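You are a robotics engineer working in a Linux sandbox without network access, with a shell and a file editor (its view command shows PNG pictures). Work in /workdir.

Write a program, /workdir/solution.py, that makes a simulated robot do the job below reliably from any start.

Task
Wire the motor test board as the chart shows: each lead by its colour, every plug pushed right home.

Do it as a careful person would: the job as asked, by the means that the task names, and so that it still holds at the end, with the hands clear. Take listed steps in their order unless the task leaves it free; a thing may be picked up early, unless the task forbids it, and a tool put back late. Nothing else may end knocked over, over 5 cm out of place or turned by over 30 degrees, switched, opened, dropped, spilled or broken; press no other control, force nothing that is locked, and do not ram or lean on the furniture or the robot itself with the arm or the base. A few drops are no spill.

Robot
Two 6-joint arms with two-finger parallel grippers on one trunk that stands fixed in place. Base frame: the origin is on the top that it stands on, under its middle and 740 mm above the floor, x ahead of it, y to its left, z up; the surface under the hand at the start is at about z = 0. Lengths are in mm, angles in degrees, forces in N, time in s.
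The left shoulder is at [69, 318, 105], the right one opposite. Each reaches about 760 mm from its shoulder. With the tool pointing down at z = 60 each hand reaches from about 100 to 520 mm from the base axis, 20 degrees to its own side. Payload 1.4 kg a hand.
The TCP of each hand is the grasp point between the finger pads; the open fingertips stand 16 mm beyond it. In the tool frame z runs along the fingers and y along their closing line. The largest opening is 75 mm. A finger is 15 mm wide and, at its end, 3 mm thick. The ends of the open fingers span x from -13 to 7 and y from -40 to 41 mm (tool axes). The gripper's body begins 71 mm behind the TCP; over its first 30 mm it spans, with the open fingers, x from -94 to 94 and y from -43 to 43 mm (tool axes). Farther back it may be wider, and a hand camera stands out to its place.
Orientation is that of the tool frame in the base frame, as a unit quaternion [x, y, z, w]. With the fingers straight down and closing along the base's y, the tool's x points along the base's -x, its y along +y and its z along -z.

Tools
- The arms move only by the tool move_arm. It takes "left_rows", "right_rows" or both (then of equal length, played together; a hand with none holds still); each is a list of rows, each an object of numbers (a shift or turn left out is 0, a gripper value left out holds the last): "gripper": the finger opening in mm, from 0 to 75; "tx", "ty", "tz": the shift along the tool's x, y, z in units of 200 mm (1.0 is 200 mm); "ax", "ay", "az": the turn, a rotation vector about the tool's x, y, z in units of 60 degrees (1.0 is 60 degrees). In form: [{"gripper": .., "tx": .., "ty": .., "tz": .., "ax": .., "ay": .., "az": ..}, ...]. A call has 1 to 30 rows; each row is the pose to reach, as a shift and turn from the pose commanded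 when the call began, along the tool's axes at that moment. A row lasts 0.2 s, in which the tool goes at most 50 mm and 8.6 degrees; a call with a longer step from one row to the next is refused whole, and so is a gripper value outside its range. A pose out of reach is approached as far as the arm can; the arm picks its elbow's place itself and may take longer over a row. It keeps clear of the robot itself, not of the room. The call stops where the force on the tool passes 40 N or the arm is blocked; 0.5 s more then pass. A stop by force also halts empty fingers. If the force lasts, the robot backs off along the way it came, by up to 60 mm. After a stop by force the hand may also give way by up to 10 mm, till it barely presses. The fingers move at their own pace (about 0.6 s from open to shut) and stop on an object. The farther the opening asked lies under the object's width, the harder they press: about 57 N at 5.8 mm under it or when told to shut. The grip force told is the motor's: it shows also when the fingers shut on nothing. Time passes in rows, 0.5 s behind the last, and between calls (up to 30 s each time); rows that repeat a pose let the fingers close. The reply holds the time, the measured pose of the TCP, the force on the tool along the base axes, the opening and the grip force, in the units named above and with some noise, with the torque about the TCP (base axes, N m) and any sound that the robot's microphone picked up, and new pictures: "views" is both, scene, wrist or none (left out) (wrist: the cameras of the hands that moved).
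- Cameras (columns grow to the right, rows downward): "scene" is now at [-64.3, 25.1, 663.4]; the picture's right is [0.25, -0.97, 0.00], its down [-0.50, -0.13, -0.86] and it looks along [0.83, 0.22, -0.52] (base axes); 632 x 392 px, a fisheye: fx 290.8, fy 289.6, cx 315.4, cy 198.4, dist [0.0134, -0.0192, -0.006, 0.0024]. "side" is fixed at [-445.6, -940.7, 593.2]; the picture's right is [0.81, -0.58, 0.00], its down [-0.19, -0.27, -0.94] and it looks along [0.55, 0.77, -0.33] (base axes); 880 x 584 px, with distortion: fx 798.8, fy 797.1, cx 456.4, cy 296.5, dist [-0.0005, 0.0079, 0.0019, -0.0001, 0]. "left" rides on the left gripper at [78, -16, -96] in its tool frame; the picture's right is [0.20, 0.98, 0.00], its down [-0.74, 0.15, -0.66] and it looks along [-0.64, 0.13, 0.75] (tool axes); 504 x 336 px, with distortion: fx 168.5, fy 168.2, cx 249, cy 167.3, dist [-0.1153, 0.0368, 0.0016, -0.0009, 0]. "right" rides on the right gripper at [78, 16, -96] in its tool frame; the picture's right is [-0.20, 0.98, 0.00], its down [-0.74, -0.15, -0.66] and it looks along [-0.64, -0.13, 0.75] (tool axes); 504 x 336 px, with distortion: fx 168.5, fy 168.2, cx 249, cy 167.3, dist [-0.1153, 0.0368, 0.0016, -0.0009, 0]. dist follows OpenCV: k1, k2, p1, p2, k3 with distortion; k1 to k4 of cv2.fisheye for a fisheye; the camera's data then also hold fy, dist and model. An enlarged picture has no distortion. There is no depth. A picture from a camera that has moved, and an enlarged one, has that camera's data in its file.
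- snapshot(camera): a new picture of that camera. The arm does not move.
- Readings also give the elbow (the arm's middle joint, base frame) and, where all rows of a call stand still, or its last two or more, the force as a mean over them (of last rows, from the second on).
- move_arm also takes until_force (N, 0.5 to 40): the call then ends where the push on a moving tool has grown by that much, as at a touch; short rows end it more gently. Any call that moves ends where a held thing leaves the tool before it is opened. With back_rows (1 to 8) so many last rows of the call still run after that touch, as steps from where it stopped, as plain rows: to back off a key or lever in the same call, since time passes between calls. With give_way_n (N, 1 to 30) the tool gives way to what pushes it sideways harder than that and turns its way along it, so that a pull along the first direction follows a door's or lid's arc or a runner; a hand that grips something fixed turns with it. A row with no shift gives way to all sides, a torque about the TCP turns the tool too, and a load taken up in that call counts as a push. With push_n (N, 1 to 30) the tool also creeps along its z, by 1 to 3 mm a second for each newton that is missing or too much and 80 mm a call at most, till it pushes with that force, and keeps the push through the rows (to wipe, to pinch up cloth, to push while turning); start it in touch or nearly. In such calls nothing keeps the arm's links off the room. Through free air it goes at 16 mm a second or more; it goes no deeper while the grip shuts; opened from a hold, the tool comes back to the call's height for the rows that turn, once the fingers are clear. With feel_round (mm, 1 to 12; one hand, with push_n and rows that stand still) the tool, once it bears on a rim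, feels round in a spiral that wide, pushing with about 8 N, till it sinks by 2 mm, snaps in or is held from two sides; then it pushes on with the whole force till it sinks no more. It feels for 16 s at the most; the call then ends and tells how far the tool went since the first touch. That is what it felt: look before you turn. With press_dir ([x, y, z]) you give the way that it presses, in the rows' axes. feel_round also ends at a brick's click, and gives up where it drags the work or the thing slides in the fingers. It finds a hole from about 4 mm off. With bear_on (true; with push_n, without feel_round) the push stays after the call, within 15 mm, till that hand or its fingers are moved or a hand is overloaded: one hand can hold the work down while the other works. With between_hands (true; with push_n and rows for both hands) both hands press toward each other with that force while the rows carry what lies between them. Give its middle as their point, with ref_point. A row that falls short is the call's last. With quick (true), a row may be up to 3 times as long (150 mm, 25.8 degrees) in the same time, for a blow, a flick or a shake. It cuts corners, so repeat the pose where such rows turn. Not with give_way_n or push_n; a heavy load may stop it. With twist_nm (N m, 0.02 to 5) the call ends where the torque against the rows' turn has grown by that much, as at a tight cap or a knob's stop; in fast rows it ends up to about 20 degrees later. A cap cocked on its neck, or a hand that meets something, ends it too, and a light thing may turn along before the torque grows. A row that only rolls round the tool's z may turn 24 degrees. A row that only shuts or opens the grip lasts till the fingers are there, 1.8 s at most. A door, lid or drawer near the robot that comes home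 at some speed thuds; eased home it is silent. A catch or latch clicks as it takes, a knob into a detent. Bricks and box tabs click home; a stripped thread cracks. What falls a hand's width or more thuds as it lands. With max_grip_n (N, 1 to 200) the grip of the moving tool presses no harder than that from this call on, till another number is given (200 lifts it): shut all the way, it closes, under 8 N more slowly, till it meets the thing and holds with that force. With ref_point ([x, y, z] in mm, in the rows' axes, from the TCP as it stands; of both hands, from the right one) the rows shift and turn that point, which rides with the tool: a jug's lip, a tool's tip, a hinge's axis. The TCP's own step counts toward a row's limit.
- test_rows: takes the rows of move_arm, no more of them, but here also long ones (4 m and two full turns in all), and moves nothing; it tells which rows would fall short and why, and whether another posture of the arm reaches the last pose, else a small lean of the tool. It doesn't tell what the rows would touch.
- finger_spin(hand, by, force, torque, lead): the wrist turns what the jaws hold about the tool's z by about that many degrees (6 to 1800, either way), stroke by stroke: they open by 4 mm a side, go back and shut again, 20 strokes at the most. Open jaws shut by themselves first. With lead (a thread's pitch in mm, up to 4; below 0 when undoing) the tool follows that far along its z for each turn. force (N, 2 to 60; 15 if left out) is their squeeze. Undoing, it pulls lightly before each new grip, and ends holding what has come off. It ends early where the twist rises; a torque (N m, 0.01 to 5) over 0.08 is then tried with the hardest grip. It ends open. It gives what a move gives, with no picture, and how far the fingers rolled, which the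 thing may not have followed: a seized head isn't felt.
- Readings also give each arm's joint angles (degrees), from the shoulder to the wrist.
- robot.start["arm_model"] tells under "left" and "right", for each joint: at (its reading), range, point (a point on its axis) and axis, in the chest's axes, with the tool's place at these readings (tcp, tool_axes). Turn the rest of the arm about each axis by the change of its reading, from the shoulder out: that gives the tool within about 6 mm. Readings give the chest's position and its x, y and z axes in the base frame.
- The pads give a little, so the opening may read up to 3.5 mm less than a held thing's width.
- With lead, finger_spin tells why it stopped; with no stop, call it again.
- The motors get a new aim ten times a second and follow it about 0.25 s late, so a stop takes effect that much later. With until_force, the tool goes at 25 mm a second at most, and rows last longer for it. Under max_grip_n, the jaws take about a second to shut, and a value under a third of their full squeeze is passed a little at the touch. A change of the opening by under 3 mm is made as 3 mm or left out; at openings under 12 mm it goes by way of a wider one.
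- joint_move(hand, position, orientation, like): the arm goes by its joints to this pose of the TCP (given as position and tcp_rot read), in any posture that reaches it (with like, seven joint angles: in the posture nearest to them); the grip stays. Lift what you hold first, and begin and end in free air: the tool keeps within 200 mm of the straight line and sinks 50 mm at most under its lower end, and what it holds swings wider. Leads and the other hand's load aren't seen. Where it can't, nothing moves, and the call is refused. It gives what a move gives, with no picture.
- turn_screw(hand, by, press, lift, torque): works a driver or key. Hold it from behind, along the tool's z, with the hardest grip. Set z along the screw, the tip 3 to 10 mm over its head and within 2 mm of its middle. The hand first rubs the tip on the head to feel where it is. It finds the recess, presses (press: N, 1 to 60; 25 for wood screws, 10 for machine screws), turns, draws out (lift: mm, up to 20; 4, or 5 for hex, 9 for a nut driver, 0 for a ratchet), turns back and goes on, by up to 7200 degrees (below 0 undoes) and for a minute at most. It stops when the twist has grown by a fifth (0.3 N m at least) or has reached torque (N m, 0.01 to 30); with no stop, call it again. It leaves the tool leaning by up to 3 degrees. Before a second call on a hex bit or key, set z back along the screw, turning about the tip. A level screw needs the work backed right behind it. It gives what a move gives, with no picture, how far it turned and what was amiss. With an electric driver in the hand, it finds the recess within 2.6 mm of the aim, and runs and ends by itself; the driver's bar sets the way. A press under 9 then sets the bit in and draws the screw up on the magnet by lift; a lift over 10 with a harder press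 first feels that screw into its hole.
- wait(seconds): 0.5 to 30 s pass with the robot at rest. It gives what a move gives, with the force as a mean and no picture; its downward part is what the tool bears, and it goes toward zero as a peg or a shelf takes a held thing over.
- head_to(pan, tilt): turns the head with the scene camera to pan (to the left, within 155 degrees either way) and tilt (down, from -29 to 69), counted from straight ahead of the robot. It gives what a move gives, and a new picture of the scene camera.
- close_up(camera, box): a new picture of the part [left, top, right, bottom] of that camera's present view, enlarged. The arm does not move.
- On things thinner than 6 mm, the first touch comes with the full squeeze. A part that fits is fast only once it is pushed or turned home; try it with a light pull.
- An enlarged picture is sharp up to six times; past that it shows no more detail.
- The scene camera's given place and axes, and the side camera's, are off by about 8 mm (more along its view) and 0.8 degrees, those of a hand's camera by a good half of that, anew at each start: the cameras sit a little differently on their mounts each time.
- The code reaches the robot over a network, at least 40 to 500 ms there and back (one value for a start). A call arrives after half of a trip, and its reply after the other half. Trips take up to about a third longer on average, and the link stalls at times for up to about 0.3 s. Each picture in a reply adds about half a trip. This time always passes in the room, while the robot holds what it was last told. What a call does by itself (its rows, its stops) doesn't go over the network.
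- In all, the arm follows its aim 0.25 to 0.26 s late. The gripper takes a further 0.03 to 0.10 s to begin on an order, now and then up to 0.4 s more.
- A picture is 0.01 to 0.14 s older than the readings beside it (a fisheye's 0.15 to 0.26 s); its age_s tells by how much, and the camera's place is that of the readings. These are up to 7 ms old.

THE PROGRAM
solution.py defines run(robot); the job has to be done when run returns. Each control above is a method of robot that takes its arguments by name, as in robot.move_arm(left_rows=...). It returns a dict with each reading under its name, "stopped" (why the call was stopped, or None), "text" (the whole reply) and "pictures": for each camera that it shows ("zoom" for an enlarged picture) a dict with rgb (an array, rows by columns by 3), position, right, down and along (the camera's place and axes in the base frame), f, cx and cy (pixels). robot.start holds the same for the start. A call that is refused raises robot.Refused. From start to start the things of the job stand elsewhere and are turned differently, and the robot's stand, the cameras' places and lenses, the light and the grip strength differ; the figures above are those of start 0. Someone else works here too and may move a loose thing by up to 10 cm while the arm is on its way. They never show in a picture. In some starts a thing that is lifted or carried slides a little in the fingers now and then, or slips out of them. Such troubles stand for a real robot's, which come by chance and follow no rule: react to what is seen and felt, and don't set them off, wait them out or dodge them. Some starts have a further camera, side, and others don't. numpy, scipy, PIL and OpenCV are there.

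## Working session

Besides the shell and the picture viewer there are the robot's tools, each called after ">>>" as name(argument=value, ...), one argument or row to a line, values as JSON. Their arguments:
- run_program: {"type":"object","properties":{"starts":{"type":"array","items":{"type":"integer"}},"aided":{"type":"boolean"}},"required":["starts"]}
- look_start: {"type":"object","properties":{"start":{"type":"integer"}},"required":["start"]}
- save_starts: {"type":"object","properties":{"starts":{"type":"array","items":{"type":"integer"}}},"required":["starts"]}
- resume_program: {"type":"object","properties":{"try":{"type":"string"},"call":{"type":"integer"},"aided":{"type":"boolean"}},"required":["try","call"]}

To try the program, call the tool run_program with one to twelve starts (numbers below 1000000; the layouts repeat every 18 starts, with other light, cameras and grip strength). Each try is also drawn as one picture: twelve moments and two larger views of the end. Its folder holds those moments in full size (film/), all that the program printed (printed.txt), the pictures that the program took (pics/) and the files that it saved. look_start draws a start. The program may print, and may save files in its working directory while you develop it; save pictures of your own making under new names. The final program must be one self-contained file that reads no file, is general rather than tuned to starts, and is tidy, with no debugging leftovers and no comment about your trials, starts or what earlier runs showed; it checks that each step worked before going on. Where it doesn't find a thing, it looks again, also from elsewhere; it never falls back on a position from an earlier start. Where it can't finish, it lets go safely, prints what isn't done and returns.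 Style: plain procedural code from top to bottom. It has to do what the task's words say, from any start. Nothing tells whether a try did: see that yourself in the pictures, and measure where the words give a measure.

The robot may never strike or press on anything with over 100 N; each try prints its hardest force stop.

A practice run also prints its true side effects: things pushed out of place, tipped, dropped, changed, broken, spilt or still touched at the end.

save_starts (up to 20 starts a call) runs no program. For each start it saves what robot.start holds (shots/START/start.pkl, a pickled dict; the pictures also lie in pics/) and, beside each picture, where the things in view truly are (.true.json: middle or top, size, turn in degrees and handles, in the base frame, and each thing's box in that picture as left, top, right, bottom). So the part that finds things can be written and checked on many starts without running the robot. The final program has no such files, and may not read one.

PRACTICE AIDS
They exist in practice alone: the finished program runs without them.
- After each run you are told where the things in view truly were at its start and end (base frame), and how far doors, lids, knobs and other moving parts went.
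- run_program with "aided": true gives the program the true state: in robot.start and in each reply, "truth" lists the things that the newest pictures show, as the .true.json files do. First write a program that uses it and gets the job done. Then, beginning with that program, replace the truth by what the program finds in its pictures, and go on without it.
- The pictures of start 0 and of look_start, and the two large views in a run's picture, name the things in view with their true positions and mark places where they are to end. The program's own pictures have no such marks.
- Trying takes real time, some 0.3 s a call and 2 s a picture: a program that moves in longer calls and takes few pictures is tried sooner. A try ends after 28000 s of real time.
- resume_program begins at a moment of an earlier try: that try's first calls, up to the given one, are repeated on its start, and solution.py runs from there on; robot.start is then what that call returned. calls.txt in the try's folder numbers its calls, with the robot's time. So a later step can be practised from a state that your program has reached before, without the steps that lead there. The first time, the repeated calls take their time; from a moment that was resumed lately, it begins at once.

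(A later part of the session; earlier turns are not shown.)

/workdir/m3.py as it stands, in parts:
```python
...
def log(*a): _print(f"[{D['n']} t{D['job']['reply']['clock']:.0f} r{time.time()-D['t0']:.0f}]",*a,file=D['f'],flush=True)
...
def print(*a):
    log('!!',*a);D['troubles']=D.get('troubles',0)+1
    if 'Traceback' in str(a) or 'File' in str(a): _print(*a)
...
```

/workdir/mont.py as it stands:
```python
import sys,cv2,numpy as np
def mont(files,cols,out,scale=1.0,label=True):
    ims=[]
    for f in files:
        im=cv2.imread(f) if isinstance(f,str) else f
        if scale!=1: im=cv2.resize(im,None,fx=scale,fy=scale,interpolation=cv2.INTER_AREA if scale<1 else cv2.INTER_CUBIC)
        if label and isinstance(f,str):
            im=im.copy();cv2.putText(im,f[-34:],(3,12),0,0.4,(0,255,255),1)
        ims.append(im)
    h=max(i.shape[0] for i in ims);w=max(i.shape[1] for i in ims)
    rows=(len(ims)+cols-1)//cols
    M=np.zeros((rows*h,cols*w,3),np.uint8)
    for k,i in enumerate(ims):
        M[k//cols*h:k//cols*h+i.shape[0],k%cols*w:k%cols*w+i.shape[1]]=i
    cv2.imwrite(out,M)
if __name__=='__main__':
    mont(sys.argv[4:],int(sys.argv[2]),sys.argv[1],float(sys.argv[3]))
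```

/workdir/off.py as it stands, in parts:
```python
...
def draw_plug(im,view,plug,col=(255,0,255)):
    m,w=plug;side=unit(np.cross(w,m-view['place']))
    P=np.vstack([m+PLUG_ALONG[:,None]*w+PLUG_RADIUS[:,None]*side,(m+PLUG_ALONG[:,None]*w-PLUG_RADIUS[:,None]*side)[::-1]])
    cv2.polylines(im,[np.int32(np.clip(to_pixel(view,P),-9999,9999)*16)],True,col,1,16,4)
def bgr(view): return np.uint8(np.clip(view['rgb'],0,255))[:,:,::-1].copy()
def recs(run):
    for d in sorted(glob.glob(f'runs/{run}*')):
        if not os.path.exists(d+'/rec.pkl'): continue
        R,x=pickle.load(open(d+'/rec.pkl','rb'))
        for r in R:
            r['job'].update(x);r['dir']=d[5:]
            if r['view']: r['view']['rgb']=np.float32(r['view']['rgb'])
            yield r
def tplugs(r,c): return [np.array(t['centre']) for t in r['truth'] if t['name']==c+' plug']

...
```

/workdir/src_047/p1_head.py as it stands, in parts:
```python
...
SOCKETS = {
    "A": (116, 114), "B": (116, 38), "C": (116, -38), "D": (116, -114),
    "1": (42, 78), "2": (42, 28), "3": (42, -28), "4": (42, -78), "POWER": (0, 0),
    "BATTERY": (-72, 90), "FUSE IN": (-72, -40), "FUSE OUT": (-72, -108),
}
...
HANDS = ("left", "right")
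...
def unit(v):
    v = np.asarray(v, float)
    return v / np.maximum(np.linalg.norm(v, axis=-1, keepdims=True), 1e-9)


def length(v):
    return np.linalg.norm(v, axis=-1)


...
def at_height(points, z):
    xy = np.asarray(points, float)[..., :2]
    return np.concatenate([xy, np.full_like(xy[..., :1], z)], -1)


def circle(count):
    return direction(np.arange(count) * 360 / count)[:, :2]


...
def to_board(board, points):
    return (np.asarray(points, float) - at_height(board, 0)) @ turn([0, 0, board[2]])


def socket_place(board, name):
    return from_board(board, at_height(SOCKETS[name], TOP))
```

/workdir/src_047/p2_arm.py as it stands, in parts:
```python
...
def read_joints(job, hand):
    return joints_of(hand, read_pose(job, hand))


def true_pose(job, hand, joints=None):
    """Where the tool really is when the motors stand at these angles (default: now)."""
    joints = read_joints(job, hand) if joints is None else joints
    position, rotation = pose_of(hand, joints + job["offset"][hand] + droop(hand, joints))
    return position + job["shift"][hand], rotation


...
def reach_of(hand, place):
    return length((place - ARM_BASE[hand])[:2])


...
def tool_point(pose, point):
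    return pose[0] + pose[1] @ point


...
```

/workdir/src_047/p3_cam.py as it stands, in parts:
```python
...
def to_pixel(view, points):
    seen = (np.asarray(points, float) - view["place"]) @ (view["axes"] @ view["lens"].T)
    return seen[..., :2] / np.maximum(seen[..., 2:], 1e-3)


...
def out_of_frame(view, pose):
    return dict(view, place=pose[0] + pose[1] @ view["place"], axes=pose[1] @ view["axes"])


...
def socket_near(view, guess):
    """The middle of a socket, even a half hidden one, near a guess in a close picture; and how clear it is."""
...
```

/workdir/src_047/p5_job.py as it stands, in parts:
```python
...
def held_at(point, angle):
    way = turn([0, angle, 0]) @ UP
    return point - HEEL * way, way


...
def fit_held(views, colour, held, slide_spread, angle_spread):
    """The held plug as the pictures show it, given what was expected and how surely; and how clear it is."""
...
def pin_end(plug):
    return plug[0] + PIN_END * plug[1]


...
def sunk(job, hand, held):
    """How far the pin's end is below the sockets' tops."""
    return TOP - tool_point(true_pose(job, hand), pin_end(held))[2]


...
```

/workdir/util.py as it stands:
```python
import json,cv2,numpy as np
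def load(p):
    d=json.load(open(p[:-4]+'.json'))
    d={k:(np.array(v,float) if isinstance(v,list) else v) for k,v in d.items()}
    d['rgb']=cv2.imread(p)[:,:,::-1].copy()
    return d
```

View /workdir/v/a.png

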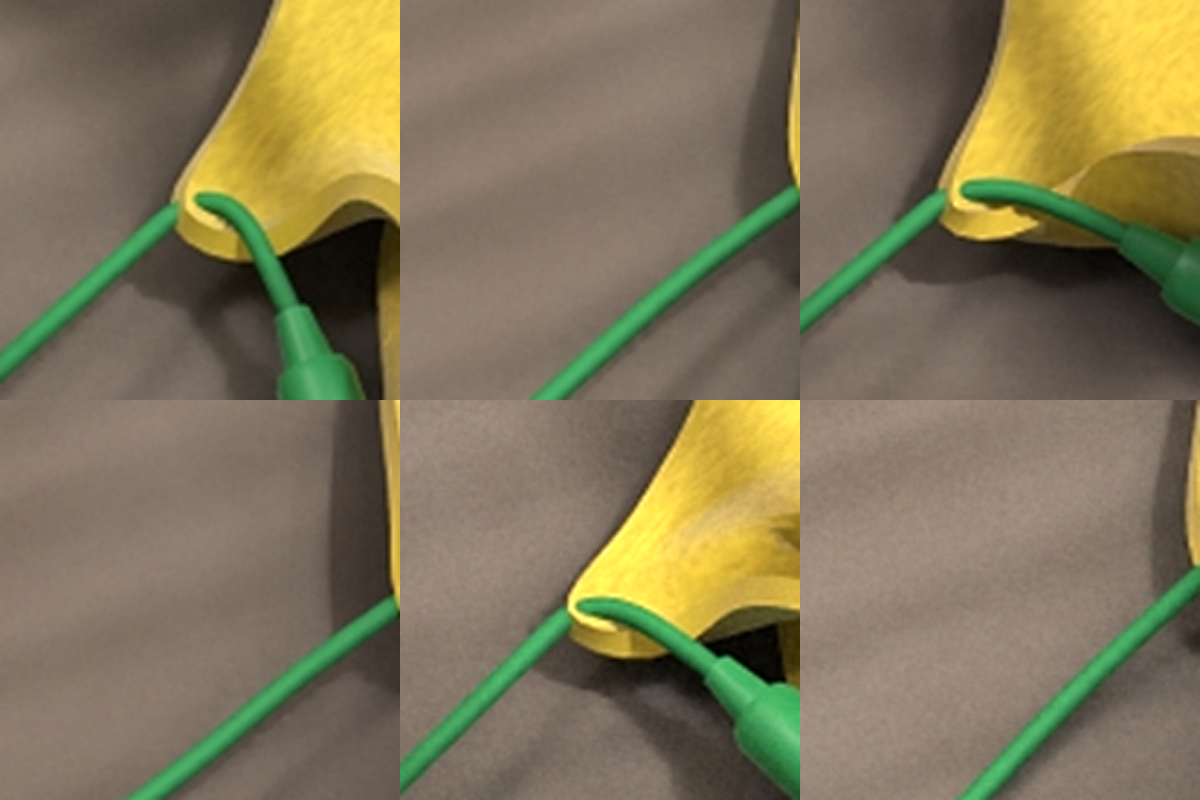

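```bash
cd /workdir
cat off.py ev.py lg.py swings.py; python3 - <<'EOF'
import pickle,glob,re
for d in sorted(glob.glob('/workdir/runs/04[567]*')):
    L=pickle.load(open(d+'/log.pkl','rb'));s=[(n,l) for n,c,t,k,odd in L for l in odd if l.startswith('heard')]
    print(d[-11:],sum(l.count('snap')-l.count('pop') for n,l in s),[(n,l[7:]) for n,l in s if l!='heard: snap'][:9],open(d+'/printed.txt').read().strip()[-40:])
EOF
```

```text
import glob,pickle,time,os,sys
exec(''.join(open(f).read() for f in sorted(glob.glob('src/p*.py'))))
from util import load
from mont import mont
np.set_printoptions(precision=1,suppress=True,linewidth=200)
def draw_plug(im,view,plug,col=(255,0,255)):
    m,w=plug;side=unit(np.cross(w,m-view['place']))
    P=np.vstack([m+PLUG_ALONG[:,None]*w+PLUG_RADIUS[:,None]*side,(m+PLUG_ALONG[:,None]*w-PLUG_RADIUS[:,None]*side)[::-1]])
    cv2.polylines(im,[np.int32(np.clip(to_pixel(view,P),-9999,9999)*16)],True,col,1,16,4)
def bgr(view): return np.uint8(np.clip(view['rgb'],0,255))[:,:,::-1].copy()
def recs(run):
    for d in sorted(glob.glob(f'runs/{run}*')):
        if not os.path.exists(d+'/rec.pkl'): continue
        R,x=pickle.load(open(d+'/rec.pkl','rb'))
        for r in R:
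            r['job'].update(x);r['dir']=d[5:]
            if r['view']: r['view']['rgb']=np.float32(r['view']['rgb'])
            yield r
def tplugs(r,c): return [np.array(t['centre']) for t in r['truth'] if t['name']==c+' plug']

def draw_board(im,view,board):
    for x0,x1,y0,y1,z in [PLATE,*BLOCKS,*MOTORS]:
        P=from_board(board,np.array([[x0,y0,z],[x1,y0,z],[x1,y1,z],[x0,y1,z],[x0,y0,z]]));P=np.vstack([np.linspace(a,b,40) for a,b in zip(P,P[1:])])
        for u in to_pixel(view,P)[in_picture(view,P)]: cv2.circle(im,tuple(np.int32(u)),1,(0,255,255),-1)
def crop(im,view,p,mm,size=336):
    u=to_pixel(view,p);k=size/2/(mm*view['lens'][0,0]/length(p-view['place']));return cv2.warpAffine(im,np.array([[k,0,size/2-k*u[0]],[0,k,size/2-k*u[1]]]),(size,size))
COLOURS=[*HUES,"white","black"]
# python3 ev.py RUNPREFIX : one line per attempt
import glob,re,sys
for d in sorted(glob.glob(f'runs/{sys.argv[1]}*/log.txt')):
    print('#',d[5:-8]);cur=[];out=[]
    for l in open(d):
        m=re.match(r'\[(\d+) t\d+ r\d+\] *(.*)',l)
        if not m: continue
        n,t=m.groups();t=re.sub(' +',' ',t)
        if t.startswith('=='): cur=[n+':'+t.split()[1][:3]+str(t.count(',')+1)];out.append(cur)
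        elif t.startswith('picked'): cur.append(t.split()[1][0]+t.split()[-2])
        elif t.startswith('put down'): cur.append('put')
        elif t.startswith('pulled'): cur.append('PULL')
        elif t.startswith('ste 1'): cur.append('hov'+('0' if '[] T' in t else ''))
        elif t.startswith('swung'): cur.append('sw')
        elif t.startswith('touch'): cur.append('t')
        elif t.startswith('down'): cur[-1]+='.'
        elif t.startswith('push'): cur.append('OK' if 'True' in t else 'push-')
        elif t.startswith('board moved'): cur.append('BOARD'+t[11:])
        elif t.startswith('>>') and 'pull_out' not in t and 'snap' not in t: cur.append('<'+re.sub(r'stopped in row \d+ \(\w+ hand\): |heard: ','',t[5:])[:16]+'>')
        elif t.startswith('!!'): cur.append('!'+t.split(': ',1)[-1].replace('the plug ','').replace('the ','')[:22])
    print(' | '.join(' '.join(c) for c in out))
# python3 lg.py RUN a b : log lines of calls a..b
import sys,re
for l in open(f'/workdir/runs/{sys.argv[1]}/log.txt'):
    m=re.match(r'\[(\d+) t\d+ r\d+\] *(.*)',l)
    if m and int(sys.argv[2])<=int(m.group(1))<=int(sys.argv[3]) and not m.group(2).endswith(('0 []',"snap'] ")): print(m.group(1),re.sub(' +',' ',m.group(2))[:int(sys.argv[4]) if len(sys.argv)>4 else 170])
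import glob,re,numpy as np,sys
A=[]
for d in sorted(sum((glob.glob(f'runs/{p}*/log.txt') for p in sys.argv[1:]),[])):
    cur=None;last=None
    for l in open(d):
        if '==' in l: cur=None
        if 'touch' in l and cur: cur[-1]=cur[-1][:-1] or cur[-1];cur=None
        if ' held [' in l:
            m=re.search(r'held \[(.*?)\] (\S+) exp (\S+) (\S+) (\S+)',l);h=np.array(m.group(1).split(),float);last=(h[0],h[2],float(m.group(2)),float(m.group(5)))
            if cur: cur[-1].append(last)
        if 'swung' in l:
            S=np.array([x.split(',') for x in re.findall(r'-?\d+,-?\d+,\S+,\S+',l)],float);cur=[last,S,[]];A.append(cur)
for b,S,a in sorted(A,key=lambda x:(x[1][:,3].max(),x[0][0])):
    if a and b[2]>50: print(f"o{S[:,3].max()} x{b[0]:.0f} z{b[1]:.0f} a{b[2]:.0f} L{S[:,2].max():.1f} {S[-2,0]:.0f}>{S[-1,0]:.0f}={a[-1][2]:.0f}",end=' | ')
/045_start0 2 [] 2 seated 12 troubles 607 s
/045_start1 5 [(300, 'pop'), (454, 'pop')] 5 seated 12 troubles 1241 s
045_start13 0 [] 0 seated 12 troubles 1022 s
/045_start9 0 [] 0 seated 12 troubles 330 s
/046_start0 7 [(917, 'pop'), (1071, 'pop')] 7 seated 12 troubles 1745 s
/046_start1 11 [(865, 'pop'), (937, 'pop'), (994, 'pop'), (1155, 'pop')] 11 seated 7 troubles 2178 s
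046_start13 8 [(486, 'pop')] 8 seated 12 troubles 1864 s
/046_start9 9 [(1119, 'pop')] 9 seated 12 troubles 2169 s
047_start11 2 [(496, 'pop, pop')] 2 seated 11 troubles 2462 s
/047_start2 8 [] 8 seated 10 troubles 2514 s
/047_start3 11 [(454, 'pop')] 12 seated 4 troubles 2250 s
/047_start5 11 [(1113, 'pop')] 12 seated 5 troubles 2368 s
```

```bash
cd /workdir && python3 ev.py 047; python3 swings.py 046 047; echo; python3 lg.py 047_start2 870 900 200
```

```text
# 047_start11
76:yel2 l121 put | 101:yel2 l80 sw t. OK | 157:yel1 l65 !cannot be stood up put | 188:yel1 l56 sw t. OK | 238:gre2 l95 !cannot be stood up put | 277:gre2 l53 sw t. OK | 332:gre1 l93 put | 369:gre1 l86 sw t. OK | 425:blu2 l93 <the held thing l> !stopped in row 1 (left | 478:blu2 l39 <pop, pop'] ['nex> BOARD [ 4.6 147.9 23.9] sw !pin does not come to r put BOARD [ 9.4 -5.9 -2.7] | 543:blu2 hov l68 sw t.... t.... t.... !does not go into socke put BOARD [20.7 -3.1 -6. ] !has come out of socket | 729:blu2 l77 sw sw !pin does not come to r put | 817:blu2 l-82 put !has come out of socket | 842:blu2 l73 sw sw sw !cannot be stood up put BOARD [-1.7 1. 0.5] | 936:blu2 l85 sw sw sw !cannot be stood up put BOARD [ 2.5 -0.5 -0.7] | 1032:blu2 l95 sw sw <the held thing l> !stopped in row 2 (left | 1123:blu2
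# 047_start2
75:yel2 l96 sw t.. OK | 144:yel1 l91 sw t. OK | 211:gre2 r80 sw t... OK | 273:gre1 r50 sw t. OK | 332:blu2 l77 sw t. OK | 387:blu1 l77 sw t. OK | 451:whi2 r-46 put | 488:whi2 r66 !cannot be stood up put | 517:whi2 hov !does not show clearly | 558:whi2 !fingers did not close  | 577:whi2 r75 <the held thing l> !stopped in row 1 (righ | 616:whi2 r56 sw t. OK | 670:whi1 r80 put | 696:whi1 r90 sw t. OK | 753:bla2 l88 sw !has slipped in fingers put | 821:bla2 l79 !cannot be stood up put | 854:bla2 hov l80 sw t.... t.... t.... !does not go into socke put | 1010:bla2 l63 sw t.... !pin does not come to r put | 1097:bla2 l74 sw !pin does not come to r put | 1157:bla2 l64 sw !pin does not come to r put | 1210:bla2
# 047_start3
75:yel2 l93 sw t. OK | 134:yel1 l60 sw t. OK | 192:gre2 r85 sw t.. OK | 263:gre1 r53 sw t.. OK | 325:blu2 l79 sw t. OK | 386:blu1 l83 <the held thing l> !stopped in row 1 (left | 426:blu1 hov <pop', 'the force> !stopped in row 1 (righ | 462:blu1 hov l111 put | 490:blu1 l88 sw t. OK | 553:whi2 !fingers did not close  | 584:whi2 r68 sw t. OK | 639:whi1 r72 sw t. OK | 699:bla2 l80 put | 725:bla2 l82 put | 749:bla2 hov l71 put | 775:bla2 l74 put | 799:bla2 l80 put | 822:bla2 l65 put | 845:bla2 l60 put | 868:bla2 r80 !cannot be stood up put | 901:bla2 r77 sw t. OK | 960:bla1 r97 sw t. OK | 1022:red2 l73 sw t. OK | 1091:red1 l73 sw t. OK
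# 047_start5
74:yel2 l114 put | 97:yel2 l86 sw t. OK | 157:yel1 l73 sw sw t. OK | 223:gre2 r80 put | 251:gre2 l79 sw !has slipped in fingers put | 298:gre2 hov l78 sw t. OK | 360:gre1 l90 sw t. OK | 413:blu2 l92 sw !has slipped in fingers put | 475:blu2 l82 sw t. OK | 531:blu1 l80 sw t. OK | 589:whi2 r79 put | 617:whi2 l78 sw t. OK | 676:whi1 l90 put | 709:whi1 l79 sw t. OK | 767:bla2 l109 put | 803:bla2 l74 sw t. OK | 863:bla1 l61 sw t. OK | 918:red2 !arm does not follow | 931:red2 l90 <the held thing l> <stopped (left ha> !stopped in row 1 (left | 977:red2 hov l81 sw t. OK | 1037:red1 !does not show clearly | 1083:red1 l74 <pop'] ['put_down> put BOARD [-2.4 1.8 0.8] | 1121:red1 hov l60 sw t. OK
o10.6 x-3 z12 a97 L14.6 30>29=101 | o10.7 x-2 z12 a69 L4.4 9>1=22 | o10.7 x0 z11 a74 L0.5 7>-1=20 | o10.7 x1 z8 a80 L4.8 4>2=30 | o10.8 x-3 z9 a96 L12.3 34>33=99 | o10.8 x-2 z12 a62 L3.7 3>-2=18 | o10.8 x-2 z9 a86 L10.4 33>32=96 | o10.8 x-2 z12 a92 L14.0 29>26=97 | o10.8 x-2 z11 a72 L4.3 9>1=20 | o10.8 x-2 z10 a82 L10.3 28>28=86 | o10.8 x-2 z11 a80 L8.6 29>26=82 | o10.8 x-1 z10 a90 L3.1 8>1=24 | o10.8 x-1 z12 a66 L3.2 3>-3=14 | o10.8 x-1 z12 a64 L2.9 5>-3=12 | o10.8 x-0 z10 a88 L4.0 3>0=18 | o10.8 x0 z9 a70 L4.3 6>2=28 | o10.8 x0 z10 a82 L3.5 5>-0=20 | o10.8 x1 z11 a85 L3.1 7>1=26 | o10.8 x1 z8 a84 L11.1 32>32=103 | o10.8 x1 z12 a91 L3.2 5>1=21 | o10.8 x1 z11 a65 L3.5 4>-0=30 | o10.8 x2 z11 a91 L4.7 7>2=34 | o10.8 x2 z9 a84 L3.8 6>2=25 | o10.8 x2 z9 a74 L10.4 27>27=84 | o10.8 x2 z12 a74 L4.9 4>-24=54 | o10.8 x2 z12 a80 L0.6 5>-3=12 | o10.8 x2 z10 a88 L3.9 3>1=31 | o10.8 x3 z10 a72 L1.8 5>-0=28 | o10.9 x-2 z9 a93 L3.8 5>2=38 | o10.9 x-2 z11 a76 L1.7 4>-1=22 | o10.9 x0 z7 a85 L5.5 4>-6=21 | o10.9 x1 z12 a90 L2.7 7>-2=22 | o10.9 x1 z9 a67 L2.5 6>1=31 | o10.9 x1 z10 a92 L3.0 3>0=31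 | o10.9 x2 z10 a76 L3.5 3>-7=16 | o10.9 x2 z9 a90 L1.7 5>-0=27 | o10.9 x3 z9 a106 L2.7 5>2=25 | o11.0 x-4 z8 a84 L5.8 8>2=25 | o11.0 x-3 z10 a83 L4.2 7>1=32 | o11.0 x-3 z6 a58 L3.8 6>1=29 | o11.0 x-3 z8 a62 L3.6 3>-3=13 | o11.0 x-2 z6 a65 L1.7 5>-2=24 | o11.0 x-2 z11 a82 L8.4 2>-6=31 | o11.0 x-2 z10 a77 L3.3 6>1=28 | o11.0 x-2 z11 a82 L4.1 7>2=32 | o11.0 x-2 z12 a78 L2.5 5>-2=12 | o11.0 x-1 z9 a65 L3.8 6>1=35 | o11.0 x-1 z10 a95 L2.8 3>2=22 | o11.0 x-0 z11 a64 L2.5 7>0=21 | o11.0 x-0 z12 a80 L1.0 6>-0=14 | o11.0 x0 z12 a75 L3.9 4>0=22 | o11.0 x0 z8 a103 L9.2 11>-4=46 | o11.0 x0 z9 a74 L3.2 5>-0=22 | o11.0 x0 z11 a76 L3.5 6>-0=20 | o11.0 x1 z9 a79 L0.8 4>-1=18 | o11.0 x1 z8 a76 L7.4 21>2=39 | o11.1 x-3 z6 a67 L3.0 4>-5=15 | o11.1 x-3 z8 a61 L2.3 7>-1=23 | o11.1 x-3 z11 a84 L2.5 7>2=21 | o11.1 x-2 z9 a70 L2.1 11>-3=20 | o11.1 x-0 z6 a57 L2.4 3>-0=23 | o11.1 x0 z10 a95 L3.9 7>0=23 | o11.1 x0 z10 a61 L3.6 7>1=19 | o11.1 x1 z7 a70 L1.7 7>1=21 | o11.1 x1 z11 a91 L3.3 6>-0=21 | o11.1 x3 z10 a78 L3.5 6>-1=25 | o11.2 x-3 z10 a63 L2.0 4>-1=16 | o11.2 x-2 z10 a58 L1.3 4>-2=11 | o11.2 x-2 z11 a64 L2.0 6>-4=44 | o11.2 x-1 z10 a89 L2.4 8>0=30 | o11.2 x-1 z9 a89 L2.5 7>1=34 | o11.2 x-1 z9 a84 L2.1 4>-1=19 | o11.2 x-0 z9 a77 L2.3 10>2=25 | o11.2 x-0 z10 a83 L5.3 7>-5=9 | o11.2 x0 z9 a88 L3.6 6>2=31 | o11.2 x0 z9 a79 L2.1 9>2=22 | o11.2 x0 z11 a89 L2.8 10>2=22 | o11.2 x0 z9 a63 L2.2 4>-1=27 | o11.2 x1 z11 a76 L2.2 4>-3=18 | o11.2 x1 z10 a81 L2.5 4>-1=26 | o11.2 x1 z7 a62 L1.3 3>1=19 | o11.2 x3 z11 a94 L2.1 3>0=63 | o11.4 x-2 z12 a82 L2.7 10>2=30 | o11.4 x-2 z8 a76 L3.9 10>-5=22 | o11.4 x-1 z11 a81 L2.0 11>-2=-2 | o11.4 x1 z6 a51 L4.6 7>2=27 | o11.5 x-3 z11 a79 L5.3 11>-4=-1 | o11.5 x-2 z10 a64 L2.5 9>0=12 | o11.5 x-2 z9 a83 L3.5 3>-3=6 | o11.5 x-2 z12 a65 L3.5 10>-6=26 | o11.5 x-2 z11 a82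 L5.7 11>2=17 | o11.5 x-1 z11 a83 L1.3 8>1=14 | o11.5 x-1 z10 a89 L4.5 5>-10=-7 | o11.5 x1 z12 a89 L1.5 6>-0=14 | o11.6 x-2 z8 a72 L1.1 6>-2=25 | 
871 shut 10.2 [-0.8 1.4 -0.8]
872 picked left [-3.3 0. 10.7] 80 10.2
874 laid [ -11 -245 30]
878 held [-1.6 0.1 11.2] 76.2 exp 80.1 0.57 10.0 [([-42, -110, 57], 52), ([5, -259, 6], 90)]
890 swung at [ -56 -112 21] -6 27,16,-0.5,10.9 24,19,0.7,10.9 21,20,1.5,10.9 15,24,1.7,10.9 4,28,1.4,10.9 -1,30,1.2,10.9
891 held [-4.2 -0.1 3.4] 18.2 exp 24.0 0.43 9.9 [([-44, -110, 62], 1), ([1, -254, 6], 87)]
893 held [-3.1 -0.9 7.8] 21.7 exp 24.0 0.42 9.9 [([-45, -109, 85], 1), ([0, -251, 7], 84)]
895 held [-3.3 -0.9 8.2] 21.7 exp 24.0 0.47 9.9 [([-45, -108, 111], 1), ([-2, -247, 8], 79)]
900 held [-3.5 -0.9 8.5] 21.7 exp 21.7 0.52 9.9 [([-71, -117, 53], 1), ([-16, -228, 6], 90)]
```

```bash
cd /workdir && cat > t.py <<'EOF'
from off import *
import re
for d in sorted(glob.glob('runs/04[67]*')):
    L={}
    for l in open(d+'/log.txt'):
        m=re.match(r'\[(\d+) .*held \[(.*?)\] (\S+) exp (\S+) (\S+)',l)
        if m: L[int(m.group(1))]=(np.array(m.group(2).split(),float),float(m.group(3)),float(m.group(5)))
    out={'left':[],'right':[]}
    for r in recs(d[5:]+'*'):
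        if r['dir']!=d[5:] or r['kind']!='held' or r['n'] not in L: continue
        h,a,q=L[r['n']];held=held_at(h,a);pose=true_pose(r['job'],r['hand']);p=tool_point(pose,held[0])
        T=[t for t in tplugs(r,r['colour']) if length(t-p)<25]
        if T and a<45 and q>.45 and 51<T[0][2]<54: out[r['hand']].append(f"{r['colour'][:2]}{reach_of(r['hand'],p):.0f}:{(p-T[0])[2]:.1f}")
        J=r['job']
    for h in HANDS:
        if out[h]: print(d[5:],h[0],J['shift'][h],J['mount'][h],' '.join(out[h][:12]))
EOF
OMP_NUM_THREADS=1 python3 t.py; python3 lg.py 047_start2 900 935 150
```

```text
046_start0 l [ 1.3  3.  -0.8] [ 3.1  0.4 -1.8 -0.2  0.1  0.1] ye385:0.9 ye315:0.3 gr401:-1.4 gr331:4.5 bl380:-0.0 bl307:1.4
046_start1 l [ 2.5  2.5 -0.7] [ 2.  -3.5  1.  -0.1 -0.1 -0.2] ye360:-0.2 ye289:0.4 gr382:1.3 gr312:0.2 bl349:-0.8 bl277:1.9 bl275:1.8 bl276:1.0 bl275:1.3 bl277:0.9 bl279:0.5 re159:-0.3
046_start13 l [-6.3 -3.5  4.8] [-0.7 -4.6 13.3  0.2  0.1 -0.4] ye336:1.6 ye262:2.0 gr336:0.2 gr334:-2.0 gr260:-1.2 bl353:0.9 bl270:5.9 bl269:4.7
046_start9 l [-5.2  1.1  1.1] [ 1.8 -0.1 -3.5 -0.8  0.1  0.3] ye480:0.7 ye427:1.2 bl441:0.3 bl397:1.1
046_start9 r [-1.8  1.9  2.6] [ 2.8 -1.7  0.9  0.1  0.4  0.2] gr466:-1.9 gr412:2.8 bl274:-1.7 bl275:-3.1
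047_start11 l [-2.7  0.4  0.1] [ 1.1  1.2 -4.6 -0.6  0.5 -0.3] ye337:1.5 ye263:1.2 gr346:1.0 gr271:0.9 bl363:0.0 bl379:0.2 bl408:0.4
047_start2 l [ 9.2 -6.2 -6.4] [-1.1 -2.7 -2.9 -0.3  0.5  0. ] ye437:2.2 ye376:0.7 bl411:4.4 bl351:1.8 bl394:6.0 bl394:5.7 bl391:5.7 bl393:6.3 bl391:5.7 bl392:5.7 bl395:6.3 bl393:6.4
047_start2 r [ 4.4  0.2 -2.1] [-1.7 -1.7  9.8 -0.6  0.  -0. ] gr472:1.7 gr432:0.1
047_start3 l [-0.1 -5.6 -3.7] [-0.3 -0.5 -5.9 -0.3 -0.1  0.3] ye487:-0.6 ye438:1.3 bl447:-0.6 bl405:-0.3 re313:0.2 re423:3.5
047_start3 r [-5.2  5.5  1.2] [-1.1  0.1 10.4 -0.3 -0.1 -0.6] gr458:0.1 gr402:0.5 bl264:1.3 bl388:0.4
047_start5 l [-7.7 -0.5 -1.3] [ 3.6 -0.7 -0.6 -0.7 -0.  -0.2] ye333:1.5 ye262:4.5 gr350:3.3 gr278:0.3 bl333:0.4 bl256:-1.1 bl236:1.6 bl228:0.9 re136:0.3 re187:-0.3
900 held [-3.5 -0.9 8.5] 21.7 exp 21.7 0.52 9.9 [([-71, -117, 53], 1), ([-16, -228, 6], 90)]
905 held [-3.4 -0.9 8.4] 21.7 exp 21.7 0.5 9.9 [([-54, -107, 53], 1), ([-19, -224, 6], 86)]
905 touch az -60 hinge [-8. 0.1 16.8] socket off [ 5.2 -2.7] 0.58
914 down [-3.1 3.7 0.6]
923 down [ 1.1 -2.8 0.5]
932 down [-0.1 -3.3 -0. ]
935 down [ 0.5 -1.7 0.5]
```

```bash
cd /workdir && python3 lg.py 047_start2 936 1100 110 | grep -E "down|touch|!!" ; sed -n 906,915p runs/047_start2/calls.txt | cut -c1-200; cat > t.py <<'EOF'
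from off import *
for r in recs('047_start2'):
    if r['kind']=='held' and r['n'] in(900,905,940,941,942): print(r['n'],r['job']['board'],read_joints(r['job'],'left'),r['job']['command']['left']-read_joints(r['job'],'left'),r['job']['reply']['left_ft_force'],r['job']['offset']['left'])
EOF
python3 t.py; grep -h " down" runs/047*/log.txt | grep -v put | sed 's/.*down//' | tr -d '[]' | awk '{d=sqrt($1*$1+$2*$2); h[int(d*2)]++} END{for(i=0;i<12;i++) printf "%.1f:%d ", i/2, h[i]}'
```

```text
939 touch az -60 hinge [-7.8 0.1 16.6] socket off [ 5.3 -3. ] 0.55
948 down [-0.7 -2. 0.3]
957 down [ 1.2 -2.2 0.7]
960 down [-0.7 0.2 0.9]
969 down [-0.9 -0.9 -0.2]
979 touch az -60 hinge [-7.9 0.1 16.9] socket off [ 5.4 -2.9] 0.57
984 down [-0.9 0.7 0.6]
987 down [ 1. -1.6 1.1]
992 down [ 1.2 -1.9 -0. ]
1001 down [-1.1 -2.1 -0.1]
1001 !! black lead: the plug does not go into socket FUSE OUT
1006 put down [-50 250 6]
1054 touch az -60 hinge [-9.8 0.2 14.1] socket off [ 5.1 -2.9] 0.58
1061 down [-0.4 -1.6 -0.2]
1065 down [ 0. -1.3 -0.3]
1069 down [ 0.5 -1.4 0.5]
1078 down [-0.7 -0.9 0.2]
1088 !! black lead: the pin does not come to rest beside its socket
1093 put down [-100 250 6]
906 1246.4 s move_arm
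907 1247.2 s move_arm
908 1248.0 s move_arm
909 1248.7 s move_arm
910 1249.5 s move_arm
911 1250.3 s move_arm
912 1251.1 s move_arm
913 1251.8 s move_arm
914 1253.0 s move_arm
915 1253.8 s move_arm
900 [309.9  48.1  -5.9] [68.1 14.3 98.3 42.2 92.9  9.1] [-0.2  2.6  0.6 -1.3  0.7 -0.6] [-2.6, 7.8, 3.6] [-0.5 -0.9 -0.1  4.   0.2 -1.7]
905 [309.9  48.1  -5.9] [64.9 14.1 98.7 41.6 92.4  6. ] [-0.4  2.6  0.1 -0.7  0.6 -0.6] [-4.1, 6.0, 2.5] [-0.5 -0.9 -0.1  4.   0.2 -1.7]
0.0:14 0.5:14 1.0:13 1.5:7 2.0:7 2.5:1 3.0:3 3.5:0 4.0:1 4.5:1 5.0:1 5.5:0 
```

```bash
cd /workdir && cat > t.py <<'EOF'
from off import *
ims=[]
for r in recs('047_start2'):
    J=r['job']
    if r['kind']=='board' and 850<r['n']<880:
        print([(n,(to_board(J['board'],min(tplugs(r,c),key=lambda t:length(t-socket_place(J['board'],n))))[:2]-SOCKETS[n]).round(1).tolist()) for n,c in J['seated'].items() if c!='white'])
    if r['kind']=='held' and r['n'] in(905,939,1054):
        pose=true_pose(J,'left');v=r['view'];plug,q=fit_held([v],'black',r['held'],2,3)
        ray=unit(pin_end(plug)-v['place']);de=sunk(J,'left',plug)/(pose[1]@ray)[2];w=out_of_frame(v,pose);s,cl=socket_near(w,socket_place(J['board'],'FUSE OUT'))
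        print(r['n'],de,to_board(J['board'],tool_point(pose,pin_end(plug)+de*ray))-to_board(J['board'],s),[to_board(J['board'],t).round(1) for t in tplugs(r,'black')])
        im=np.uint8(np.clip(bgr(v)*1.5,0,255));draw_plug(im,v,plug);cv2.polylines(im,[np.int32(to_pixel(w,s+at_height(4*circle(24),0)))],True,(0,255,0),1);ims.append(im)
mont(ims,3,'v/a.png')
EOF
python3 t.py
```

```text
[('B', [5.4, 3.7]), ('2', [6.2, 2.0]), ('C', [6.4, 2.4]), ('3', [6.0, 1.7]), ('A', [5.7, 2.1]), ('1', [6.0, 2.3])]
[('B', [5.4, 3.7]), ('2', [6.2, 2.0]), ('C', [6.4, 2.4]), ('3', [6.0, 1.7]), ('A', [5.7, 2.1]), ('1', [6.0, 2.3])]
905 9.979934958868789 [12.3 -0.8  0. ] [array([ -54.1, -107.3,   53. ]), array([ -18.8, -224.3,    6. ])]
939 9.517974830555705 [8.6 3.1 0. ] [array([ -56.4, -104.5,   53. ]), array([ -24.4, -218.8,    6. ])]
1054 9.863328115443473 [9.3 1.  0. ] [array([ -56.3, -105.5,   53. ]), array([  37.2, -212.4,    7. ])]
```

View /workdir/v/a.png

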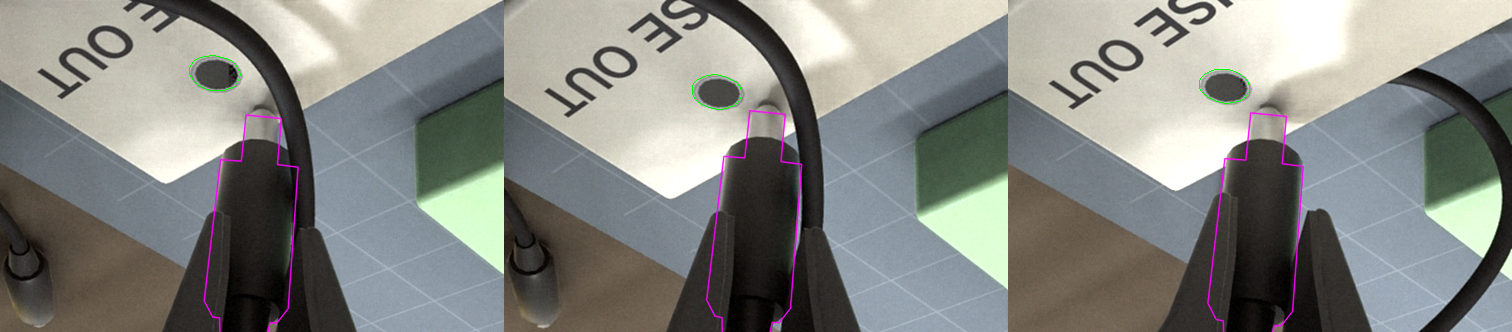

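```bash
cd /workdir && cat > downs.py <<'EOF'
import glob,re,sys,numpy as np
A=[]
for d in sorted(sum((glob.glob(f'runs/{p}*/log.txt') for p in sys.argv[1:]),[])):
    last=0;k=0
    for l in open(d):
        m=re.match(r'\[(\d+) ',l)
        if not m: continue
        n=int(m.group(1))
        if ' touch az' in l: az=np.radians(float(l.split('az')[1].split()[0]));k=0;last=n
        if '  down [' in l and 'put' not in l:
            v=np.array(re.search(r'down \[(.*?)\]',l).group(1).split(),float);A.append([d[5:-8],k,n-last-2,v[0]*np.cos(az)+v[1]*np.sin(az),-v[0]*np.sin(az)+v[1]*np.cos(az),v[2],0]);last=n;k+=1
        if ' push True' in l: A[-1][-1]=1
        if ' push False' in l: A[-1][-1]=-1
print('ok z',sorted(a[5] for a in A if a[-1]==1))
print('pushfail z',sorted(a[5] for a in A if a[-1]==-1))
for ok in (1,0):
    B=np.array([a[1:] for a in A if (a[-1]==1)==ok and a[2]<7]);print('converged',ok,len(B),'mean',B[:,2:4].mean(0).round(2),'sd',B[:,2:4].std(0).round(2))
print('iters',np.bincount([a[2] for a in A]))
for d in sorted({a[0] for a in A}): print(d,' '.join(f"{a[2]}:{a[3]:.1f},{a[4]:.1f}{'*'*a[-1]}" for a in A if a[0]==d))
EOF
python3 downs.py 046 047
```

```text
ok z [np.float64(-4.2), np.float64(-3.8), np.float64(-3.3), np.float64(-3.2), np.float64(-3.2), np.float64(-3.2), np.float64(-3.2), np.float64(-3.1), np.float64(-2.8), np.float64(-2.8), np.float64(-2.8), np.float64(-2.8), np.float64(-2.7), np.float64(-2.7), np.float64(-2.6), np.float64(-2.5), np.float64(-2.5), np.float64(-2.4), np.float64(-2.4), np.float64(-2.4), np.float64(-2.4), np.float64(-2.4), np.float64(-2.4), np.float64(-2.4), np.float64(-2.3), np.float64(-2.3), np.float64(-2.3), np.float64(-2.3), np.float64(-2.3), np.float64(-2.2), np.float64(-2.2), np.float64(-2.2), np.float64(-2.2), np.float64(-2.2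), np.float64(-2.2), np.float64(-2.2), np.float64(-2.2), np.float64(-2.1), np.float64(-2.1), np.float64(-2.1), np.float64(-2.1), np.float64(-2.0), np.float64(-1.9), np.float64(-1.9), np.float64(-1.8), np.float64(-1.8), np.float64(-1.8), np.float64(-1.7), np.float64(-1.7), np.float64(-1.7), np.float64(-1.7), np.float64(-1.7), np.float64(-1.6), np.float64(-1.6), np.float64(-1.6), np.float64(-1.6), np.float64(-1.6), np.float64(-1.5), np.float64(-1.5), np.float64(-1.4), np.float64(-1.3), np.float64(-1.3), np.float64(-1.3), np.float64(-1.3), np.float64(-1.2), np.float64(-1.2), np.float64(-1.2), np.float64(-1.2), np.float64(-1.2), np.float64(-1.2), np.float64(-1.1), np.float64(-1.1), np.float64(-1.1), np.float64(-1.0), np.float64(-0.8), np.float64(-0.8), np.float64(-0.7), np.float64(-0.7), np.float64(-0.6)]
pushfail z []
converged 1 69 mean [-0.13  0.13] sd [0.46 0.67]
converged 0 15 mean [ 0.68 -0.22] sd [1.55 0.55]
iters [ 2 16 25 15 13  7  6 35]
046_start0 2:-0.1,0.4* 6:-0.2,1.1* 3:-0.4,-0.5* 7:-0.4,0.3* 5:-0.0,-2.3* 3:-0.0,1.5* 1:-0.5,0.1* 7:-2.9,-0.9 0:0.1,-0.2* 4:0.3,0.1*
046_start1 1:-0.4,-0.3* 2:-0.4,0.8* 2:-0.3,0.1* 5:-0.8,0.1* 4:-0.0,-1.0* 4:0.0,0.5* 3:-0.3,-0.5* 4:0.5,1.0* 2:0.1,1.2* 1:-0.2,0.9* 7:0.2,0.4* 3:0.1,0.7* 3:-0.2,0.4* 1:0.2,0.1* 2:0.0,-0.6*
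046_start13 2:-0.6,-0.3* 4:-0.3,-0.7* 1:-0.4,1.1* 4:-0.6,0.8* 4:-0.6,0.6* 2:-0.0,-0.9* 5:-0.4,-0.4* 3:-0.1,0.7* 7:-0.4,-0.8*
046_start9 2:-0.3,0.0* 2:-0.1,0.4* 4:-0.3,-0.1* 2:0.3,-0.5 7:1.1,0.4 7:1.6,-2.3* 3:-0.1,0.0* 2:-0.1,-0.2* 3:1.5,0.4 1:3.1,-1.1 4:-2.3,0.9 5:0.7,0.7* 2:-0.4,-1.1* 7:2.2,-0.9 7:0.3,0.0* 4:-0.7,0.1*
047_start11 3:0.3,-1.1* 2:0.3,0.2* 2:-0.3,-0.2* 3:-0.7,1.1* 7:-27.4,-1.4 7:-24.4,-0.4 7:-21.4,-0.0 7:-19.3,0.4 7:-7.8,-0.4 7:-5.0,1.2 7:-4.0,0.7 7:-1.8,0.2 7:3.2,8.6 7:2.8,7.2 7:-1.0,2.1 7:-1.0,-0.4
047_start2 4:1.5,-0.2 2:0.3,-0.7* 7:-0.1,2.2* 2:0.3,-0.3 0:-2.3,0.6 1:1.8,-0.3* 6:0.3,-0.3* 4:0.2,0.2* 3:-0.5,-0.2* 2:0.1,0.3* 1:0.0,0.6* 7:-4.8,-0.8 7:3.0,-0.4 7:2.8,-1.7 1:1.7,-0.4 7:1.4,-1.6 7:2.5,-0.1 1:-0.5,-0.5 7:0.3,-1.2 3:-1.1,-0.4 1:1.9,0.1 3:2.2,0.1 7:1.3,-2.0 5:1.2,-1.1 2:1.1,-0.7 2:1.5,-0.3 7:0.4,-1.1
047_start3 5:0.0,0.3* 7:0.2,1.0* 7:1.6,1.3 5:0.3,0.4* 7:3.2,0.8 1:0.2,0.5* 6:-1.6,-0.6* 7:0.2,-0.5* 2:-1.1,0.0* 2:0.3,0.6* 7:0.2,-0.2* 7:0.1,0.3* 6:-0.3,1.0* 1:-0.1,0.6*
047_start5 4:0.1,0.2* 1:-0.3,0.1* 2:-0.4,-0.4* 2:-0.1,1.1* 3:-0.2,-0.4* 2:0.2,1.3* 6:-0.9,0.2* 1:0.3,0.5* 3:-0.4,0.1* 1:-0.3,-0.2* 2:0.7,-0.3* 6:-0.5,-0.1*
```

```bash
cd /workdir && for a in "11 440 470" "2 590 612" "3 400 422" "5 945 972" "5 270 292" "5 430 468" "2 775 812"; do set -- $a; echo "# $1"; python3 lg.py 047_start$1 $2 $3 330 | grep -E "picked|held|swung|free|>>" | sed 's/\[(\[.*//; s/the commanded pose is now the measured one//' | cut -c1-220; done
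```

```text
# 11
454 picked left [ 0.5 0. 11. ] 93 10.4
460 held [-0.7 -0.3 10.7] 89.5 exp 92.6 0.84 10.4 
470 >> ['stopped in row 1 (left hand): the held thing left the tool; '] ['stand_up', 'swing', 'press_on']
# 2
590 picked right [-1.7 0. 9.9] 75 10.4
596 held [-0.9 0.3 9.7] 78.5 exp 74.7 0.6 10.4 []
608 >> ['stopped in row 1 (right hand): the held thing left the tool; '] ['stand_up', 'swing', 'set_grip']
609 !! white lead: stopped in row 1 (right hand): the held thing left the tool; 
609 free 0.0 24,14,-0.7,11.2 19,19,1.4,11.1 15,23,2.1,11.1 11,28,2.1,10.9 7,31,2.7,11.1 3,31,3.3,11.1 -5,30,3.0,10.9
# 3
402 picked left [-3.8 0. 6.3] 83 10.4
406 held [-2.6 0.1 6.3] 83.1 exp 83.1 0.88 10.4 
418 >> ['stopped in row 1 (left hand): the held thing left the tool; '] ['stand_up', 'swing', 'press_on']
419 !! blue lead: stopped in row 1 (left hand): the held thing left the tool; 
419 free 0.0 25,18,-0.5,11.4 23,19,1.3,11.6 20,23,2.3,11.6 17,26,3.0,12.0 11,26,3.0,12.5 3,27,2.8,12.0
# 5
952 picked left [ 0.7 0. 10.5] 90 10.5
959 held [ 0.6 0.1 10.3] 88.8 exp 90.2 0.82 10.5 
968 >> ['stopped in row 1 (left hand): the held thing left the tool; '] ['stand_up', 'swing', 'press_on']
969 >> ['stopped (left hand): the held thing left the tool; '] ['swing', 'press_on', 'anchor']
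969 !! red lead: stopped in row 1 (left hand): the held thing left the tool; 
969 free 0.0 27,17,-0.2,11.2 24,18,0.3,11.2 16,20,-0.0,11.0 8,26,0.7,11.0
# 5
271 held [-2.7 0.2 11. ] 79.2 exp 78.8 0.73 10.5 
284 swung at [ 59 -42 21] 4 26,15,0.1,11.2 25,19,2.0,11.5 24,20,3.4,11.5 23,21,4.2,11.5 21,23,5.3,11.5 11,24,3.8,11.5 -4,27,2.2,11.0
285 held [-2.2 0.8 11.5] 42.6 exp 24.0 0.38 10.0 
287 held [-2.8 0. 9.6] -0.3 exp 24.0 0.46 10.0 
289 held [-2.7 0.1 10.2] -1.2 exp 24.0 0.45 10.0 
289 free 10.0 26,15,0.1,11.2 25,19,2.0,11.5 24,20,3.4,11.5 23,21,4.2,11.5 21,23,5.3,11.5 11,24,3.8,11.5 -4,27,2.2,11.0
# 5
440 picked left [-0.1 0. 10.5] 92 10.5
446 held [-0.8 -0. 10.2] 89.2 exp 92.4 0.77 10.5 
461 swung at [59 90 21] 4 27,15,-0.5,11.2 24,21,1.6,11.5 22,22,2.9,11.5 22,23,4.0,11.5 19,26,4.5,11.5 13,27,4.2,11.5 9,29,4.0,11.5 5,31,4.4,11.5 -10,30,2.1,11.0
462 held [-0.8 -0.2 6.2] -7.5 exp 24.0 0.45 10.0 
464 held [-0.8 -0.3 6.2] -7.5 exp 24.0 0.43 10.0 
466 held [-0.8 -0.3 6.1] -7.4 exp 24.0 0.37 10.0 
466 free 10.0 27,15,-0.5,11.2 24,21,1.6,11.5 22,22,2.9,11.5 22,23,4.0,11.5 19,26,4.5,11.5 13,27,4.2,11.5 9,29,4.0,11.5 5,31,4.4,11.5 -10,30,2.1,11.0
# 2
787 picked left [-1.4 0. 11.6] 88 10.4
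794 held [-1.1 0.2 11.4] 81.2 exp 88.0 0.65 10.4 
806 swung at [ -56 -112 21] -6 28,16,0.4,11.2 24,19,1.3,11.4 20,21,2.0,11.4 11,25,1.5,11.4 -2,28,0.8,11.1
807 held [-0.4 2.1 12. ] 36.3 exp 24.0 0.39 10.0 
809 held [-1. -0. 8.3] -1.9 exp 24.0 0.37 10.0 
811 held [-1.4 0. 8.9] -1.9 exp 24.0 0.4 10.0 
811 free 10.0 28,16,0.4,11.2 24,19,1.3,11.4 20,21,2.0,11.4 11,25,1.5,11.4 -2,28,0.8,11.1
```

```bash
cd /workdir && for a in "5 918 950" "5 1037 1115" "3 426 460"; do set -- $a; echo "# $1"; python3 lg.py 047_start$1 $2 $3 400 | sed 's/the commanded pose is now the measured one//; s/(the readings are from after the stop)//' | cut -c1-190; done
```

```text
# 5
918 == red ['BATTERY', 'FUSE IN'] 
920 see 360 [([-89, 493, 6], -80, 0.85), ([-49, 502, 8], 75, 0.46)]
922 see 180 [([-91, 491, 6], -80, 0.92), ([-49, 493, 6], -81, 0.9)]
923 anchor left [-4.9 15.5 3.3 -6.6 0.9 5. ]
924 !! red lead: the arm does not follow
924 free 39.8 2.2/5 5.1/14 10.3/16 10.4/15
931 == red ['BATTERY', 'FUSE IN'] 
933 see 180 [([-49, 493, 6], -80, 0.9), ([-91, 490, 7], -80, 0.89)]
936 see 180 [([-91, 490, 7], -80, 0.9), ([-49, 493, 6], -80, 0.89)]
943 ste 55 [([-50, 491, 5], -82, 89, 1.09), ([-92, 489, 6], -82, 88, 1.08)] T [([-94, 489, 6], 90), ([-53, 493, 6], 90)]
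943 plan left 16 28 [-79. 49. 49. 82. 92. 23.]
# 5
1037 == red ['FUSE IN'] 
1048 see 360 [([46, 50, 36], -122, 0.58)]
1050 see 180 [([47, 50, 36], -121, 0.67)]
1056 ste 55 [([47, 44, 35], -112, 76, 0.49), ([34, 70, 74], -103, 58, 0.31)] T [([42, 49, 37], 90)]
1056 plan left 37 28 [ 9. -1. 114. 71. 87. -96.]
1059 anchor left [-0.2 0.5 -0.4 -2. 0.4 0.2]
1064 ste 55 [([54, 47, 43], -141, 69, 0.51)] T [([49, 47, 37], 90)]
1064 plan left 90 22 [-16. 1. 114. 72. 79. 84.]
1070 ste 55 [([50, 58, 35], -120, 75, 0.31)] T [([42, 49, 37], 89)]
1070 plan left 250 28 [ 15. 6. 105. 70. 120. 51.]
1076 ste 55 [([52, 64, 36], 76, 96, 0.31)] T [([41, 49, 37], 90)]
1076 plan left 19 28 [ -6. 1. 112. 70. 94. 85.]
1076 !! red lead: the plug does not show clearly
1076 free 40.0 2.4/7 4.6/13 9.7/16 9.9/20
1083 == red ['FUSE IN'] 
1085 see 180 [([45, 49, 36], -118, 0.7)]
1091 see 180 [([44, 48, 36], -117, 0.71)]
1097 ste 55 [([43, 48, 35], -117, 90, 0.61)] T [([41, 49, 37], 87)]
1097 plan left 45 28 [-17. 3. 112. 70. 80. 78.]
1111 shut 6.8 [-3.9 -3.5 14. ]
1112 picked left [-8.1 0. 23.7] 74 0.8
1113 >> ['heard: pop'] ['put_down', 'travel']
# 3
426 == blue ['1'] 
428 see 180 [([90, 72, 19], 176, 0.54)]
431 see 180 [([90, 72, 19], 176, 0.55)]
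434 see 180 [([90, 72, 19], 176, 0.54)]
441 ste 170 [([83, 73, 28], 166, 39, 0.59)] T [([87, 68, 29], 39), ([120, 110, 44], 2)]
448 ste 55 [([82, 73, 23], 169, 48, 0.6)] T [([88, 68, 27], 46), ([120, 110, 44], 2)]
448 plan right 39 28 [33. 52. 39. 83. 76. 78.]
454 >> ['heard: pop', 'stopped in row 1 (right hand): the force on the tool passed its limit at 40 N ; '] ['take_plug', 'pick', 'set_grip']
454 anchor right [ 0.2 2.1 0.8 -2. 1.7 -0.4]
455 !! blue lead: stopped in row 1 (right hand): the force on the tool passed its limit at 40 N ; 
455 free 0.0 25,18,-0.5,11.4 23,19,1.3,11.6 20,23,2.3,11.6 17,26,3.0,12.0 11,26,3.0,12.5 3,27,2.8,12.0
```

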